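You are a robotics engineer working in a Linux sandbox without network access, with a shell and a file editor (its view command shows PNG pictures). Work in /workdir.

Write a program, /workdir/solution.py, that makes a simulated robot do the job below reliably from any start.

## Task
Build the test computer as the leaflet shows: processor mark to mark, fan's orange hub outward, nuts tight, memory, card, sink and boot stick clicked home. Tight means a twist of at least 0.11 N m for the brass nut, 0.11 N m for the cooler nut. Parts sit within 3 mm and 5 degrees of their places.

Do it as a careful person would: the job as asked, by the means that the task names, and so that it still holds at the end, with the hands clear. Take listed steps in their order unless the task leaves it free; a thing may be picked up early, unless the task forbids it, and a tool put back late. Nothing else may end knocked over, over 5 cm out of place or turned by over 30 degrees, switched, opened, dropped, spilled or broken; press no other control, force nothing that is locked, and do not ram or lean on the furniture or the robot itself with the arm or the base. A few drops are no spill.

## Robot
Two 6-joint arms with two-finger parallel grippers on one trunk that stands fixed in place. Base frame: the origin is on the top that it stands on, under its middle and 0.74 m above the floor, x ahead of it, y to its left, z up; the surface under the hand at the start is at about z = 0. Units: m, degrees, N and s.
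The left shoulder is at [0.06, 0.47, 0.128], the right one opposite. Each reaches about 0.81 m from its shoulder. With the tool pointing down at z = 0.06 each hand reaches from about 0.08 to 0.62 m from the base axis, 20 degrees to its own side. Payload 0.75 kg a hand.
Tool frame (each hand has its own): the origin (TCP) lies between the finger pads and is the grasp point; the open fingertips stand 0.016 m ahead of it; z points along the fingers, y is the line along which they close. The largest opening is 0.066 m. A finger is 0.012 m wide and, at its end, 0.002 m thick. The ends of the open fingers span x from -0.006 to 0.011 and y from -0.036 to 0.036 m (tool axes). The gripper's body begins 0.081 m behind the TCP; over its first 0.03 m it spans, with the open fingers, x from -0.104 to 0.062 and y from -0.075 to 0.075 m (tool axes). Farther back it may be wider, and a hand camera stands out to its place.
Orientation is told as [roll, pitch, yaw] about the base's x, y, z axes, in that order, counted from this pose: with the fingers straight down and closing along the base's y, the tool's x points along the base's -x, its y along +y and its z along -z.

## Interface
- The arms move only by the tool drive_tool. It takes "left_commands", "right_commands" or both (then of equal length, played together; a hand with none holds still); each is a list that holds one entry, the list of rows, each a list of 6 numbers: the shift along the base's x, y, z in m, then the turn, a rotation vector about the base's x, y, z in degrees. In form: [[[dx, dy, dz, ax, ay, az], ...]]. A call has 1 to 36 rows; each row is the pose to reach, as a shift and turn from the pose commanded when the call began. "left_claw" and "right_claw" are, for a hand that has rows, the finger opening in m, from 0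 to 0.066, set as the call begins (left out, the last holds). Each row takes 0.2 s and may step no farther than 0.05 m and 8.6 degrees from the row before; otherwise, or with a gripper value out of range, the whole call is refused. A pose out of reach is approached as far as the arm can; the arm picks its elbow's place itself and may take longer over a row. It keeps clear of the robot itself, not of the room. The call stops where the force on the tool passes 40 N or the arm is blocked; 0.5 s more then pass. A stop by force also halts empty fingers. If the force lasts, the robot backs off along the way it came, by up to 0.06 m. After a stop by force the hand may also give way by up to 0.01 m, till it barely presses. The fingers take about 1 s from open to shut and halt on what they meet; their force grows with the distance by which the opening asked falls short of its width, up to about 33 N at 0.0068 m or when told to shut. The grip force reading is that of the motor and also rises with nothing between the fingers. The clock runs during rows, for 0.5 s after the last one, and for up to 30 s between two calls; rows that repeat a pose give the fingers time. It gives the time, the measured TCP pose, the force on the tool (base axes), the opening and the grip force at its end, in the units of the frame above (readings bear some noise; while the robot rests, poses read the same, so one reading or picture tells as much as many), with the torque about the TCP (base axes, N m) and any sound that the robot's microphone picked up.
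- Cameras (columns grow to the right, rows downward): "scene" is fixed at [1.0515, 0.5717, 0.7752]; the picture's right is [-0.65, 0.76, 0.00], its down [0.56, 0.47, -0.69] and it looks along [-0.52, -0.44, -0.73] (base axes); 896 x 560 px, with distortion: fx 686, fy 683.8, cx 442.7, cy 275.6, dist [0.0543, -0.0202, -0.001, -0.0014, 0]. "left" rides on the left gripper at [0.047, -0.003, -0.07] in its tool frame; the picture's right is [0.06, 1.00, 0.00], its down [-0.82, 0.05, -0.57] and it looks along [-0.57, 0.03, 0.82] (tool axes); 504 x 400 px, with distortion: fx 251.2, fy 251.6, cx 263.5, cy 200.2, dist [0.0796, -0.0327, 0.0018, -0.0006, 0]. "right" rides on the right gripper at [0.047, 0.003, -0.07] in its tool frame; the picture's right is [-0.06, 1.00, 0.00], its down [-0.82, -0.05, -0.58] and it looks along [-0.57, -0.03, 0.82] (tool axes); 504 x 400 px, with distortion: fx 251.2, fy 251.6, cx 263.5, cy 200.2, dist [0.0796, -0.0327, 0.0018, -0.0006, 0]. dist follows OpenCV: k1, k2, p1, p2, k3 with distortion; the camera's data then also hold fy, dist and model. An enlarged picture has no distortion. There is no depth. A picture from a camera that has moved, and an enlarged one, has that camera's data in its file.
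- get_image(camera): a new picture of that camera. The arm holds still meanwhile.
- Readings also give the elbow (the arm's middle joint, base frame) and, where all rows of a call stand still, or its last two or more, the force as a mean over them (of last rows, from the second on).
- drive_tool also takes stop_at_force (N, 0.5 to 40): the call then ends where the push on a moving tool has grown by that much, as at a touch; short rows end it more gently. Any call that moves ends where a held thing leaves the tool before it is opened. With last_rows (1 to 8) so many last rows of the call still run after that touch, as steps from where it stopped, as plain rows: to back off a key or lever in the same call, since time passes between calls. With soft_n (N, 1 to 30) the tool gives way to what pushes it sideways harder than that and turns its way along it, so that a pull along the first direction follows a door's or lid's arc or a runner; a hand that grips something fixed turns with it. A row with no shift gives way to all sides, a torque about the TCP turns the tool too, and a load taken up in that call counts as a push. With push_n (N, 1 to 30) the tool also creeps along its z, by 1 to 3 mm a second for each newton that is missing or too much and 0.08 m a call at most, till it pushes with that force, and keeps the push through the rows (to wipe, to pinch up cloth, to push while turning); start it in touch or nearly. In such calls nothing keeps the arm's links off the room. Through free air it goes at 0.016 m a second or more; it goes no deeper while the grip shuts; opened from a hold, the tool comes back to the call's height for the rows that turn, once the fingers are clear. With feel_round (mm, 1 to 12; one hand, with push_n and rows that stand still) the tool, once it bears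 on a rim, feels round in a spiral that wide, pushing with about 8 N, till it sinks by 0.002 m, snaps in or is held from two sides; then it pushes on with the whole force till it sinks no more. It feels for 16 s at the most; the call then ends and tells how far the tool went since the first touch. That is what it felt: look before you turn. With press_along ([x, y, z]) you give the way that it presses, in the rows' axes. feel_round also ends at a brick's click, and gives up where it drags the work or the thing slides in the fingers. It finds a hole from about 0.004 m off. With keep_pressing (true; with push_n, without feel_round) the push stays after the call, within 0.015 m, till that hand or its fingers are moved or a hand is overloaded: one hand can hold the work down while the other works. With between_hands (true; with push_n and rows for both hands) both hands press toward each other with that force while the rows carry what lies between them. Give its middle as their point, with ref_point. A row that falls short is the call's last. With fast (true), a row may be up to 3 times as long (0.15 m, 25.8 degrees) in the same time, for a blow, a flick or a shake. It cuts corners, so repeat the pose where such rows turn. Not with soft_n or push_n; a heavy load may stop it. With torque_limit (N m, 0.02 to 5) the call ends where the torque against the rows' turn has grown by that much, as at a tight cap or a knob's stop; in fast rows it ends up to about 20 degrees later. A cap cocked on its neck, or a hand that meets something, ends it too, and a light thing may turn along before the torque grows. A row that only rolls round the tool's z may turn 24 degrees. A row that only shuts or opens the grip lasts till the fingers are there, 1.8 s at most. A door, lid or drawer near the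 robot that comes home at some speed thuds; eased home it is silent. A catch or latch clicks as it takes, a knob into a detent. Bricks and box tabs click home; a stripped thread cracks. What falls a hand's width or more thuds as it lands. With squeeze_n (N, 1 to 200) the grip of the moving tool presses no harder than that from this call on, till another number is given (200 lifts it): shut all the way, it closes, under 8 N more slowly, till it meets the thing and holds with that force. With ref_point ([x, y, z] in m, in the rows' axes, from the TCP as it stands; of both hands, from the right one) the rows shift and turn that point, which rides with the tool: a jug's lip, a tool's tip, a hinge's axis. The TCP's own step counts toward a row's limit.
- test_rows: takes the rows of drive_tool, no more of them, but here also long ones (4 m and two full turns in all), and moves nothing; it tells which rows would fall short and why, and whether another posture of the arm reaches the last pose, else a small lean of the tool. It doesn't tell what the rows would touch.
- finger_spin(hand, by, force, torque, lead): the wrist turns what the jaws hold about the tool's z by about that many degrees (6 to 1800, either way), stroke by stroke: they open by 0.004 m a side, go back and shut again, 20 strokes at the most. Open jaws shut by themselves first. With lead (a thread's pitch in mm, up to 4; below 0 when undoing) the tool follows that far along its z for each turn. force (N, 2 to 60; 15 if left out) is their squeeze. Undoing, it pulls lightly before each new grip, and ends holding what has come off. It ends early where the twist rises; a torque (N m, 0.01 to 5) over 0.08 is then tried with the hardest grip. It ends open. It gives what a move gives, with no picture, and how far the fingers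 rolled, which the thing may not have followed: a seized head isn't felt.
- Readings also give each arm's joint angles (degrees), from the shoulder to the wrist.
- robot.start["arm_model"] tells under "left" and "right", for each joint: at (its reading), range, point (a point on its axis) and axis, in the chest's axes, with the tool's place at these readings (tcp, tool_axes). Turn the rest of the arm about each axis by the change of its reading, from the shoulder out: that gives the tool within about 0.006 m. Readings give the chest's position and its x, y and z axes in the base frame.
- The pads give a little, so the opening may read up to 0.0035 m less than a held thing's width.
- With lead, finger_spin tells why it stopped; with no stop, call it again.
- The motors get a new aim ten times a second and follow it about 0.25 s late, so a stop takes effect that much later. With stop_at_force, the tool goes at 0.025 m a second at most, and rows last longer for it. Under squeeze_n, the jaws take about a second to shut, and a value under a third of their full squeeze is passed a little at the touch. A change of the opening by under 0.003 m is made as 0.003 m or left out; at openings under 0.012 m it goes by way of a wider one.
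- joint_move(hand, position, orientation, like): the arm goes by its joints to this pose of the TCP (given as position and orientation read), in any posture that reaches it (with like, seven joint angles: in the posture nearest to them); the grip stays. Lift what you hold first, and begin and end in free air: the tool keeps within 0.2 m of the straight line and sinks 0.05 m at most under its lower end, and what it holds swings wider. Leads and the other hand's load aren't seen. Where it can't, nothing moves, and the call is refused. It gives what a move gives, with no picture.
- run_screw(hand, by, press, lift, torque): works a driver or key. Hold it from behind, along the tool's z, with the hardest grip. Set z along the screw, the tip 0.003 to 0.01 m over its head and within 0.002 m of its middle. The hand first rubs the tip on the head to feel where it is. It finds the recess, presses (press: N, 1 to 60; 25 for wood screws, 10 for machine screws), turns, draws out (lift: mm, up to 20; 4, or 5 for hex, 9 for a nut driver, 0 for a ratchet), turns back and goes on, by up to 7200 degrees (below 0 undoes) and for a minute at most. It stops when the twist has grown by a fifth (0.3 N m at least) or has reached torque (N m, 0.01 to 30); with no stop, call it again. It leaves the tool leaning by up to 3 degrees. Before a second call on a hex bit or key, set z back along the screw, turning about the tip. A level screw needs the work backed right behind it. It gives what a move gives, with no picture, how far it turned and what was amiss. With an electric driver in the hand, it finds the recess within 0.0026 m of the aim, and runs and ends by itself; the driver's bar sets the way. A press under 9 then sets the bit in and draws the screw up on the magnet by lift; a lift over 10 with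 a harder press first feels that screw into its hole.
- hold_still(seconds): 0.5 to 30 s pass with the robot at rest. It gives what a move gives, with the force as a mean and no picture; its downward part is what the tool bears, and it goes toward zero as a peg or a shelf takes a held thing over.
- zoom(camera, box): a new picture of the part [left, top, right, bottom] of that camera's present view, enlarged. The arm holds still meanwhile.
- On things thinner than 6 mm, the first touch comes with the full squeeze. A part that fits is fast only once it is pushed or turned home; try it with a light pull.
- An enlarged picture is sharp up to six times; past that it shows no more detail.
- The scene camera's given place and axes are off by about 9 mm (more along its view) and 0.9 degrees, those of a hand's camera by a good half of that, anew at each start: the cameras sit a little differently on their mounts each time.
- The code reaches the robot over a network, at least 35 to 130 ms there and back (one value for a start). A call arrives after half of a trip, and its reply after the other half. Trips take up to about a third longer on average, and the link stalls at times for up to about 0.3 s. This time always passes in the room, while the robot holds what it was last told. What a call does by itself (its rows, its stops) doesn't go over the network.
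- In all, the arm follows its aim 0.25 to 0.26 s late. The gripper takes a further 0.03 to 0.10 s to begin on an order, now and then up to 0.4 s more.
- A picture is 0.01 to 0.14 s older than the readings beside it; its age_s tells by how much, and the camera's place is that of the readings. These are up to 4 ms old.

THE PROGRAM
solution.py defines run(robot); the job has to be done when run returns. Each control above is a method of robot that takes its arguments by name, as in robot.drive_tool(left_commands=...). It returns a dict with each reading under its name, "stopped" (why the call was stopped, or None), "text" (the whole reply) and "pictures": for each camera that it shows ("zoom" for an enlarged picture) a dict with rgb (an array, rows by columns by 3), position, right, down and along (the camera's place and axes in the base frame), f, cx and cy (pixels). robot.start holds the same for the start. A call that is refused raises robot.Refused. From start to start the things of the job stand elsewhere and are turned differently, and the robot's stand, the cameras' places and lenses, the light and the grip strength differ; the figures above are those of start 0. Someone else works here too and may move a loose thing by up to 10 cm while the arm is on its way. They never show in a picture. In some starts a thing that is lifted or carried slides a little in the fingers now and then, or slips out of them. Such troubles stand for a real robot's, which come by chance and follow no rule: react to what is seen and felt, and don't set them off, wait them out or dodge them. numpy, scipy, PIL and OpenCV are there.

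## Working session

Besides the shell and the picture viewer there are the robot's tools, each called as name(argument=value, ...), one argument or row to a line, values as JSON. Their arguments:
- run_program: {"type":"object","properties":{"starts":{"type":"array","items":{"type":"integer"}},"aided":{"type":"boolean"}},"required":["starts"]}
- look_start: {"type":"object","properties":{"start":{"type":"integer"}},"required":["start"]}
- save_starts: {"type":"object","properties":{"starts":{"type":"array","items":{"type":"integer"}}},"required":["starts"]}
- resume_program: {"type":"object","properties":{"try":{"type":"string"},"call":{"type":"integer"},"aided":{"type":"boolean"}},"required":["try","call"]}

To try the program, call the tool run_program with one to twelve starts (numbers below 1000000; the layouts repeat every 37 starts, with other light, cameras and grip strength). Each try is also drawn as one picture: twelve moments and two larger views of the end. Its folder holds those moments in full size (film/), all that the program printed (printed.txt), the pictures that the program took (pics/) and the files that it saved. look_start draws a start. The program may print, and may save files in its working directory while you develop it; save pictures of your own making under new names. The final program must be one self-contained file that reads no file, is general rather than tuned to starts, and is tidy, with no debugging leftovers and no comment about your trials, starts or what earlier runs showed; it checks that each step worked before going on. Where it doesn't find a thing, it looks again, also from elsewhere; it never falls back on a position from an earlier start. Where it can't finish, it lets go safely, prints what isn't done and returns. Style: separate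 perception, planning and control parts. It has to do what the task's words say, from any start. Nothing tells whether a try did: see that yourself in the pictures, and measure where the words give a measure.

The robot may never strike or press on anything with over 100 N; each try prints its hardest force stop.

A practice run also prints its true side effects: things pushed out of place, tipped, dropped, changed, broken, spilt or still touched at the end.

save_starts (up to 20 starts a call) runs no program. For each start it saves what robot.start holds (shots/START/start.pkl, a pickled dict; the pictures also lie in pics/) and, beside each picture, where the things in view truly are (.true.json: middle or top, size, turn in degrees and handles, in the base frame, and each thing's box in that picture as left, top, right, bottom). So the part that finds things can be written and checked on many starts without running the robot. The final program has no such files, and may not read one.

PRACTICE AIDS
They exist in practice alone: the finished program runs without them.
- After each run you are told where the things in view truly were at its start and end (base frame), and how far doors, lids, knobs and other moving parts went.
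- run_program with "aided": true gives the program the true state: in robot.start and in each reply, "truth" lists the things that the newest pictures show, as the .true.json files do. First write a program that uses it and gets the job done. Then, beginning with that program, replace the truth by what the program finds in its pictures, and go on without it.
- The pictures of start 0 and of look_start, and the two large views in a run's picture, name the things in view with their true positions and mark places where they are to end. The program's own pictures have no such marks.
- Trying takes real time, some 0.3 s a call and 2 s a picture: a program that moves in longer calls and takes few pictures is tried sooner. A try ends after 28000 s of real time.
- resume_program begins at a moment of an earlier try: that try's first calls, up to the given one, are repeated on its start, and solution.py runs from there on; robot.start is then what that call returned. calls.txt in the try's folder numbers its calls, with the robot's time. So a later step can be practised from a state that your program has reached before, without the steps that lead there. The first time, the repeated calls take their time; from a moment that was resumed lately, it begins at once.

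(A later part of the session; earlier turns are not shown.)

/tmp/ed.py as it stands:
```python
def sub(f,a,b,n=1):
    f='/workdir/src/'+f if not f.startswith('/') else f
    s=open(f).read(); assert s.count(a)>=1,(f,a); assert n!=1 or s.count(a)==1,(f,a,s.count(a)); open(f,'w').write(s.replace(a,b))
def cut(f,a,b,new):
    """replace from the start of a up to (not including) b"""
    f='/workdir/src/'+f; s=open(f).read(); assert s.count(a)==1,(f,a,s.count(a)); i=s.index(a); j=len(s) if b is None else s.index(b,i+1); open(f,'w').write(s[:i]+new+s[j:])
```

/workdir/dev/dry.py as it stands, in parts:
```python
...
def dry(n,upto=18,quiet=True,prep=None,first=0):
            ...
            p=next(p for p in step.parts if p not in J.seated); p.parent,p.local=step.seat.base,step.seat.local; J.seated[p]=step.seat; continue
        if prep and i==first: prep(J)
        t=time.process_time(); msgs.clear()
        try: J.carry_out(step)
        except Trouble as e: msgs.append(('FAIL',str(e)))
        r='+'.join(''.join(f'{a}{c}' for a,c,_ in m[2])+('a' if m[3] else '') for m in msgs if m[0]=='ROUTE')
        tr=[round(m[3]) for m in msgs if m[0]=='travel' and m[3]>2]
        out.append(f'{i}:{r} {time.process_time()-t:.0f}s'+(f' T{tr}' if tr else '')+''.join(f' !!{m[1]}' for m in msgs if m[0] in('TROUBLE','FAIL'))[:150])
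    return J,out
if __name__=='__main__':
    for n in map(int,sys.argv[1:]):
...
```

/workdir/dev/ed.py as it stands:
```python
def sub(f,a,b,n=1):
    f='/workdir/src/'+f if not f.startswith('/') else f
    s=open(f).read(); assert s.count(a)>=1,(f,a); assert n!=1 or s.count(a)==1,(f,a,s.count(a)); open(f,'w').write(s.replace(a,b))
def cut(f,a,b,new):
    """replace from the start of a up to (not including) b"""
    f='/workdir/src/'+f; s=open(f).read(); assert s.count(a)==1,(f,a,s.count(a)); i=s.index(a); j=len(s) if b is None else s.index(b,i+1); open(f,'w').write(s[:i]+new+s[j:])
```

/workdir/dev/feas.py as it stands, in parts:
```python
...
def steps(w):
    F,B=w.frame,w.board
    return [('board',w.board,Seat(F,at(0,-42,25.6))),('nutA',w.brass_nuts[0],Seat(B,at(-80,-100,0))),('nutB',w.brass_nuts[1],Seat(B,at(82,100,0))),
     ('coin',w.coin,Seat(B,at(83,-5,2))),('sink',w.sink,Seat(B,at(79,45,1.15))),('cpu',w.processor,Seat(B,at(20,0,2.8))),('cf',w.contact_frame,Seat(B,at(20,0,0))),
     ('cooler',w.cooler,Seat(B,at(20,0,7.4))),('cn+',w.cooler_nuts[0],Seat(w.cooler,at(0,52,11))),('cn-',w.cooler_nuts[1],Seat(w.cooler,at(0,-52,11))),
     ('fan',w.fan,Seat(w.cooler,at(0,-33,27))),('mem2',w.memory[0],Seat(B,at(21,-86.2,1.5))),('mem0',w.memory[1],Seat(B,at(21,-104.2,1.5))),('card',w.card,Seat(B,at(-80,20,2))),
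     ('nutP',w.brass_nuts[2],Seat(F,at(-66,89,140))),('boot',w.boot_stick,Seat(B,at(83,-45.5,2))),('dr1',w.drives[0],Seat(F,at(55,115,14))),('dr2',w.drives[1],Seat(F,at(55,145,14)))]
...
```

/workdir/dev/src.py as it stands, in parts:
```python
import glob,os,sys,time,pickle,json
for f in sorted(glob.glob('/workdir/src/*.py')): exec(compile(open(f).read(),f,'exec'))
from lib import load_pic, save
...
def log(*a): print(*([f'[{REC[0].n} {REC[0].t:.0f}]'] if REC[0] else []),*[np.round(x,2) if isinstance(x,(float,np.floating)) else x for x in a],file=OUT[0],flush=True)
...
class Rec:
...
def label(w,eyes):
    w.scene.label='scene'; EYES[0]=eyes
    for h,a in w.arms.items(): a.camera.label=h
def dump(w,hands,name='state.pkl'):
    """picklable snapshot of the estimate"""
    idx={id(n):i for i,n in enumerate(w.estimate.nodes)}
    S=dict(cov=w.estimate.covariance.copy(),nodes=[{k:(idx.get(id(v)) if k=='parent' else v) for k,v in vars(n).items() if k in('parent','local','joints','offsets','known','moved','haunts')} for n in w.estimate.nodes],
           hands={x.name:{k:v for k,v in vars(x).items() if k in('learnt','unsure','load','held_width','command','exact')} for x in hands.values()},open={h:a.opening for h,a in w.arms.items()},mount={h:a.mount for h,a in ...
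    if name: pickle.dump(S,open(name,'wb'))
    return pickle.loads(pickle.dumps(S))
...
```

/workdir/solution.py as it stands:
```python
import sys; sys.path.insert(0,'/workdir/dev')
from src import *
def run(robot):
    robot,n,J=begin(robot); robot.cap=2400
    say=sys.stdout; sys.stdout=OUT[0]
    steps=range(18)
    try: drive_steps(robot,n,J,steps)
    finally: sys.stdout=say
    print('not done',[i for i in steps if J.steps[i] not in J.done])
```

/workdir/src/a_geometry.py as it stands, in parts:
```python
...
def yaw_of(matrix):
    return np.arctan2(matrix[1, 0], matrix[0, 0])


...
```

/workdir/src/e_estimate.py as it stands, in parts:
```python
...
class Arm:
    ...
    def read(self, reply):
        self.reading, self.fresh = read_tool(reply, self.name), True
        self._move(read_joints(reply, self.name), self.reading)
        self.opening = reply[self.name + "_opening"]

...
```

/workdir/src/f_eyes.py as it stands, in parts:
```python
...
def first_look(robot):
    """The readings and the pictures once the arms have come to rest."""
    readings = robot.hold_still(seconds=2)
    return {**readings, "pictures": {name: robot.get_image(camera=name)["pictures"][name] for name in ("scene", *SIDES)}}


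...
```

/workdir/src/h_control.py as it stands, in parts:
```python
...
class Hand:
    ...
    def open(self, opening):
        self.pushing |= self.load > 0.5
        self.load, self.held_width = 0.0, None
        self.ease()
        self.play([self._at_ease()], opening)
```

View /workdir/pics/t.png

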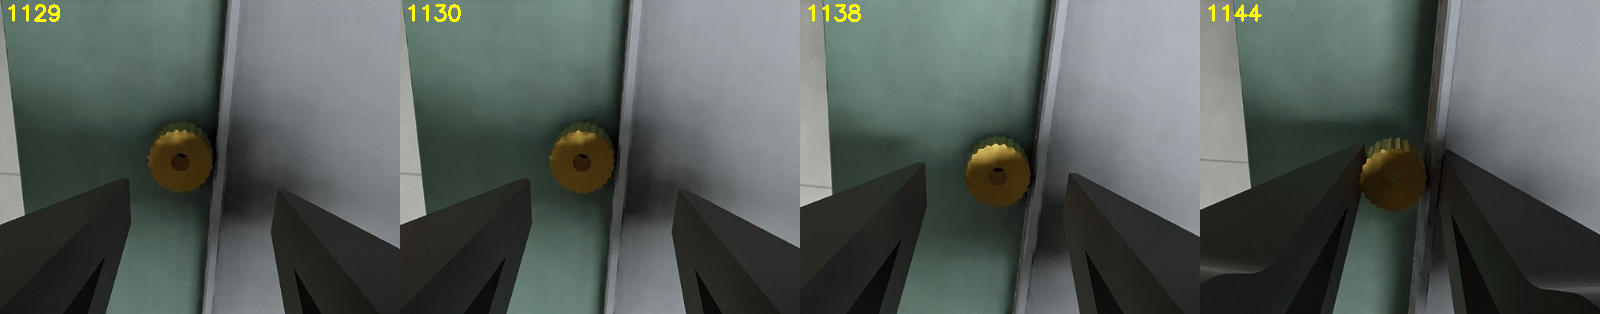

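```bash
cd /workdir
cat > dev/build.py <<'E'
"""build.py: writes the final solution.py; with --dev CAP the same code with its notes and a recorder"""
import ast,glob,re,sys,builtins
HEAD='''"""Builds the test computer as the leaflet shows it.

Perception fits solid models of the kit to the edges in the cameras' pictures, and a Kalman filter keeps the places of the
things together with the errors of the arms and cameras. Planning chooses grasps, hand-overs and free ways among those
models. Control moves the soft arms, feels the parts into their seats, and checks each step by sight, force or sound.
"""

'''
text=HEAD+'\n\n'.join(open(f).read().rstrip('\n')+'\n' for f in sorted(glob.glob('/workdir/src/*.py')))
def is_note(e): return isinstance(e,ast.Call) and getattr(e.func,'id','')=='note' or isinstance(e,ast.IfExp) and is_note(e.body)
def strip(text):
    drop={n for s in ast.walk(ast.parse(text)) if isinstance(s,ast.Expr) and is_note(s.value) for n in range(s.lineno,s.end_lineno+1)}
    return ''.join(l for n,l in enumerate(text.splitlines(True),1) if n not in drop)
def lint(text):
    tree=ast.parse(text); loads={n.id for n in ast.walk(tree) if isinstance(n,ast.Name) and isinstance(n.ctx,ast.Load)}
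    attrs={n.attr for n in ast.walk(tree) if isinstance(n,ast.Attribute) and isinstance(n.ctx,ast.Load)}
    known=set(dir(builtins))
    for n in ast.walk(tree):
        if isinstance(n,ast.Name) and not isinstance(n.ctx,ast.Load): known.add(n.id)
        if isinstance(n,(ast.FunctionDef,ast.ClassDef)):
            known.add(n.name)
            if n.name not in loads|attrs and not n.name.startswith('__') and n.name!='run': print('unused def',n.name)
        if isinstance(n,ast.arg): known.add(n.arg)
        if isinstance(n,ast.alias):
            known.add(n.asname or n.name)
            if (n.asname or n.name) not in loads: print('unused import',n.name)
        if isinstance(n,ast.ExceptHandler) and n.name:
            known.add(n.name)
            if not any(isinstance(m,ast.Name) and m.id==n.name for m in ast.walk(n)): print('unused except',n.lineno)
        if isinstance(n,ast.Attribute) and isinstance(n.ctx,ast.Store) and n.attr not in attrs: print('unused attr',n.attr,n.lineno)
        if isinstance(n,ast.FunctionDef):
            used={m.id for m in ast.walk(n) if isinstance(m,ast.Name) and isinstance(m.ctx,ast.Load)}
            names={m.id for m in ast.walk(n) if isinstance(m,ast.Name) and isinstance(m.ctx,ast.Store)}|{a.arg for a in n.args.args}
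            for x in names-used-{'_','self'}: print('unused local',n.name,x)
    for s in tree.body:
        if isinstance(s,ast.Assign):
            for m in ast.walk(s):
                if isinstance(m,ast.Name) and isinstance(m.ctx,ast.Store) and m.id not in loads and m.id!='_': print('unused global',m.id)
    print('undefined',loads-known,'| lines',text.count('\n'),'| longest',max(map(len,text.splitlines())))
if '--dev' in sys.argv:
    dev=open('/workdir/dev/src.py').read(); tree=ast.parse(dev)
    want={'draw','log','note','TimeUp','Rec','label','dump','dd'}
    text=text[:text.index('def run(robot):')]+'import os,sys,pickle\nnp.set_printoptions(precision=2,suppress=True,linewidth=190)\nNOTED=[]; EYES=[None]; OUT=[sys.stdout]; REC=[None]\n'
    text+='\n'.join(ast.get_source_segment(dev,s) for s in tree.body if getattr(s,'name','') in want)
    text+=f'''
def run(robot):
    robot=Rec(robot); robot.cap={sys.argv[-1]}
    J=Job(robot,first_look(robot)); label(J.world,J.eyes); robot.snap=lambda:dump(J.world,J.skills.hands,None)
    real=J.carry_out
    def carry_out(step): log('=====',J.steps.index(step),step.title); real(step)
    J.carry_out=carry_out
    try: J.run(); log('===== end')
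    except TimeUp: log('TIME UP'); print('time up; not done',[i for i,s in enumerate(J.steps) if s not in J.done])
'''
    compile(text,'solution.py','exec'); open('/workdir/solution.py','w').write(text)
else:
    text=strip(text); lint(text); open(sys.argv[1] if sys.argv[1:] else '/workdir/solution.py','w').write(text)
E
cat > /tmp/d1.py <<'E'
from dry import *
J,out=dry(0,10); print(' | '.join(out))
E
cat > /tmp/d2.py <<'E'
from dry import *
J,out=dry(2,18,first=10); print(' | '.join(out))
E
timeout 110 ./py /tmp/d1.py > /tmp/a.out 2>&1 & timeout 110 ./py /tmp/d2.py > /tmp/c.out 2>&1 &
python3 dev/build.py /tmp/final.py; wait; tail -5 /tmp/a.out /tmp/c.out | cut -c1-700
```

```text
unused def yaw_of
unused def wrap
unused def on_level
unused local trace limit
unused local trace spacing
unused attr edge_owner 166
undefined set() | lines 3708 | longest 139
tail: option used in invalid context -- 5
```

```bash
cd /workdir; cat /tmp/a.out /tmp/c.out | cut -c1-800; grep -n -A3 -E "def (yaw_of|wrap|on_level)" src/*.py; grep -n "edge_owner" src/*.py; grep -n -B3 -A3 "def trace" src/c_vision.py | head -40; python3 - <<'E'
t=open('/tmp/final.py').read().splitlines(); print(sum(len(l)>130 for l in t), sum(len(l)>120 for l in t))
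E
```

```text
The brass nut is down, and the fingers slip on it at a twist of about 0.30 N m.
10:l3l5r13r7+l2l3r4r3+r4r3 9s | 11:l2l1r1r4a 1s | 12:l3l1r1r3a 1s | 13:r2r3 1s T[4] | 14:l1l1 1s | 15:l3l1r1r3a 3s | 16:l1l2 0s | 17:l1l1 0s
src/a_geometry.py:64:def yaw_of(matrix):
src/a_geometry.py-65-    return np.arctan2(matrix[1, 0], matrix[0, 0])
src/a_geometry.py-66-
src/a_geometry.py-67-
src/a_geometry.py:68:def wrap(angle):
src/a_geometry.py-69-    return (angle + np.pi) % (2 * np.pi) - np.pi
src/a_geometry.py-70-
src/a_geometry.py-71-
--
src/c_vision.py:37:    def on_level(self, pixels, height):
src/c_vision.py-38-        rays = self.rays(pixels)
src/c_vision.py-39-        return self.pose[:3, 3] + rays * (height - self.pose[2, 3]) / rays[..., 2:]
src/c_vision.py-40-
src/a_geometry.py:159:        self.edge_owner = np.concatenate(owners) if ends else np.zeros(0, int)
220-    return shift(step[:3]) @ turn_about(step[3:], centre)
221-
222-
223:def tracer(view, bodies, others):
224-    """A function that draws the outline of bodies after a change of their pose."""
225-    return lambda change, spacing, limit: outline(view, [(shape, change @ place) for shape, place in bodies],
226-                                                  others, spacing, limit=limit)
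--
232-    ends = np.concatenate([FINGER_EDGES * [1, side, 1] + Y * side * opening / 2 for side in (1, -1)])
233-    inner = np.repeat([[0.002, side * (opening / 2 + 0.005), -0.005] for side in (1, -1)], len(FINGER_EDGES), axis=0)
234-
235:    def trace(change, spacing, limit):
236-        place = change @ tool
237-        points = carry(place, ends[:, 0] + shares * (ends[:, 1] - ends[:, 0])).reshape(-1, 3)
238-        tangents = np.tile(unit(ends[:, 1] - ends[:, 0]) @ place[:3, :3].T, (len(shares), 1))
13 95
```

```bash
cd /workdir; cat > /tmp/e.py <<'E'
from ed import *
cut('a_geometry.py','def yaw_of(','def ',"XX") if 0 else None
import re
p='/workdir/src/a_geometry.py'; t=open(p).read()
t=re.sub(r'def yaw_of\(matrix\):\n.*\n\n\ndef wrap\(angle\):\n.*\n\n\n','',t); open(p,'w').write(t)
p='/workdir/src/c_vision.py'; t=open(p).read()
t=re.sub(r'    def on_level\(self, pixels, height\):\n.*\n.*\n\n','',t); open(p,'w').write(t)
p='/workdir/dev/dry.py'; t=open(p).read()
t=t.replace("    return J,out\n","        if not quiet: print(out[-1],end=' | ',flush=True)\n    return J,out\n"); open(p,'w').write(t)
E
./py /tmp/e.py; sed -n 136,160p src/a_geometry.py; sed -n 28,40p src/c_vision.py; grep -n "rays(" src/*.py
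echo 'from dry import *
dry(int(sys.argv[1]),10,False)' > /tmp/d1.py
timeout 55 ./py /tmp/d1.py 0 > /tmp/a.out 2>&1 & timeout 55 ./py /tmp/d1.py 3 > /tmp/c.out 2>&1; wait; grep -v "is down" /tmp/a.out /tmp/c.out | cut -c1-600; cat /tmp/a.out /tmp/c.out | sed 's/The [a-z ]* is down.*//' | tr '\n' ' '
```

```text
            if not solid.exact:
                continue
            facet, corner = np.nonzero(face[:, None] < face[hull.neighbors])
            pairs = hull.simplices[facet[:, None], (corner[:, None] + [1, 2]) % 3]
            ends.append(corners[pairs])
            normals.append(hull.equations[np.c_[facet, hull.neighbors[facet, corner]], :3])
            owners.append(np.full(len(pairs), index))
        self.solids = solids
        self.planes = np.concatenate(planes)
        self.plane_count = np.array(counts)
        self.first_plane = np.cumsum(counts) - self.plane_count
        self.bounds = np.array(bounds)
        self.colours = np.array([solid.colour for solid in solids], float)
        self.edge_ends = np.concatenate(ends) if ends else np.zeros((0, 2, 3))
        self.edge_normals = np.concatenate(normals) if ends else np.zeros((0, 2, 3))
        self.edge_owner = np.concatenate(owners) if ends else np.zeros(0, int)
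        self.low = self.bounds.min(axis=(0, 1))
        self.high = self.bounds.max(axis=(0, 1))
        self.corners = box(*zip(self.low, self.high), None).corners
        self.box = np.c_[self.corners, np.ones(8)].T
        self.middles, self.halves = self.bounds.mean(axis=1), np.ptp(self.bounds, axis=1) / 2

    def top_near(self, point):
        """The height of the highest solid within a fingertip of a point of the ground plan."""
        near = (np.abs(self.middles[:, :2] - point) < self.halves[:, :2] + 2 * MM).all(axis=1)
        return local[..., :2] / np.maximum(depth, 1e-4)[..., None] * self.f + self.centre, depth

    def slopes(self, pixels):
        return (pixels - self.centre) / self.f

    def rays(self, pixels):
        slopes = self.slopes(np.asarray(pixels, float))
        return np.concatenate([slopes, np.ones_like(slopes[..., :1])], axis=-1) @ self.pose[:3, :3].T

    def inside(self, pixels, margin=0):
        return ((pixels >= margin) & (pixels <= self.size - 1 - margin)).all(axis=-1)

    def tones(self, blur):
src/b_models.py:59:def trays():
src/c_vision.py:33:    def rays(self, pixels):
src/c_vision.py:83:    rays = view.rays(pixels)
src/c_vision.py:164:    spots = eye + view.rays(sides) * np.where(met, hits.depth, 0)[:, None]
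src/e_estimate.py:197:        self.table = estimate.add(Thing("trays", trays(), None, at()), spread(0, 0))
/tmp/a.out:2:l3l5 3s | 3:l7l2r2r6a 1s | 4:l11l11 6s | 5:l3l4r6r4+r6r4 5s | 
/tmp/c.out:8:l1l4 3s | 
0:r6r7 1s |  1:l3l5r4r3+r3r4 27s |  2:l3l5 3s | 3:l7l2r2r6a 1s | 4:l11l11 6s | 5:l3l4r6r4+r6r4 5s | 0:r2r2 1s T[2] |  1:l3l3r2r1+r2r1 5s |  2:l3l4 2s | 3:l2l2r2r3a 1s | 4:l8l7r2r3+r2r3 15s | 5:l2l4r3r3+r3r3 4s | 6:l4l5r4r3+r4r3 19s | 7:l2l3r1r2+r2r2 1s |  8:l1l4 3s | 
```

```bash
cd /workdir; cat > /tmp/e.py <<'E'
from ed import *
sub('a_geometry.py','''            owners.append(np.full(len(pairs), index))
''','')
sub('a_geometry.py','''        self.edge_owner = np.concatenate(owners) if ends else np.zeros(0, int)
''','')
E
./py /tmp/e.py; sed -n 120,130p src/a_geometry.py; grep -E "=====|ROUTE" runs/026_start999/log.txt | sed -n 1,200p | awk '/===== 6/{f=1} /===== 10/{f=0} f' | cut -c1-110
echo 'from dry import *
dry(0,int(sys.argv[2]),False,first=int(sys.argv[1]))' > /tmp/d1.py
timeout 50 ./py /tmp/d1.py 6 7 > /tmp/a.out 2>&1 & timeout 50 ./py /tmp/d1.py 7 10 > /tmp/c.out 2>&1; wait; cat /tmp/a.out /tmp/c.out | sed 's/The [a-z ]* is down.*//' | tr '\n' ' '
```

```text
    return middle - half, middle + half


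class Shape:
    """A rigid thing as a union of convex solids, with their planes and edges in metres."""

    def __init__(self, solids):
        planes, counts, ends, normals, owners, bounds = [], [], [], [], [], []
        for index, solid in enumerate(solids):
            corners = solid.corners * MM
            hull = ConvexHull(corners)
[619 956] ===== 6 contact frame
[619 956] ROUTE contact frame [('l', 3, 15), ('l', 6, 15), ('r', 7, 37), ('r', 4, 37)] False
[637 992] ROUTE contact frame [('r', 7, 37), ('r', 5, 37)] False
[673 1032] ===== 7 tower cooler
[673 1032] ROUTE tower cooler [('l', 2, 30), ('l', 1, 53), ('r', 3, 53), ('r', 13, 37)] True
[716 1085] ===== 8 cooler nut
[716 1085] ROUTE cooler nut [('l', 4, 30), ('l', 4, 30)] False
[860 1348] ===== 9 cooler nut
[860 1348] ROUTE cooler nut [('l', 7, 37), ('l', 6, 38), ('r', 4, 30), ('r', 3, 30)] False
[877 1386] ROUTE cooler nut [('r', 4, 37), ('r', 3, 37)] False
6:l3l6r7r5+r7r5 26s | 7:l4l3r2r12a 2s T[6] |  8:l5l4 3s |  9:l10l5r3r3+r4r3 39s | 
```

```bash
cd /workdir; cat > /tmp/e.py <<'E'
from ed import *
sub('a_geometry.py','''        planes, counts, ends, normals, owners, bounds = [], [], [], [], [], []
        for index, solid in enumerate(solids):''','''        planes, counts, ends, normals, bounds = [], [], [], [], []
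        for solid in solids:''')
E
./py /tmp/e.py; python3 dev/build.py /tmp/final.py; cp -r src bak/src_027; python3 dev/build.py --dev 2500; cp solution.py bak/solution_027.py; mkdir -p /tmp/smoke && cd /tmp/smoke && cat > t.py <<'E'
import sys,pickle; sys.path.insert(0,'/workdir'); import solution as s
S=pickle.load(open('/workdir/shots/0/start.pkl','rb'))
class R:
    start=S
    class Refused(Exception): pass
    def hold_still(self,**k): return {**S,'text':'','stopped':None}
    def get_image(self,camera): return {'pictures':{camera:S['pictures'][camera]},'text':''}
    def __getattr__(self,n):
        def f(**k): raise RuntimeError('stub '+n)
        return f
s.run(R())
E
python3 t.py | cut -c1-200; head -5 log.txt; df -h /workdir | tail -1
```

```text
unused local trace spacing
unused local trace limit
undefined set() | lines 3694 | longest 139
stub drive_tool
stub drive_tool
stub drive_tool
Not done: main board, brass nut on the board, brass nut on the board, coin cell, chipset sink, processor, contact frame, tower cooler, cooler nut, cooler nut, fan, memory stick, memory stick, video ca
[1 0]    TEXT 
[4 0]    #0 scene trays: ok s=0.64 n=454 z=1.3 [37.8 20.5 13.8] [-0.5  0.3  1. ]
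[4 0]    #1 left fingers: ok s=0.86 n=119 z=2.0 [-2.9  3.9  7.1] [-0.4  0.1 -0.1]
[4 0]    #2 right fingers: ok s=0.93 n=129 z=1.3 [-0.5 -4.   0.8] [ 0.3  0.1 -0. ]
[4 0] ===== end
/dev/vda        252G   20G   62G  25% /
```

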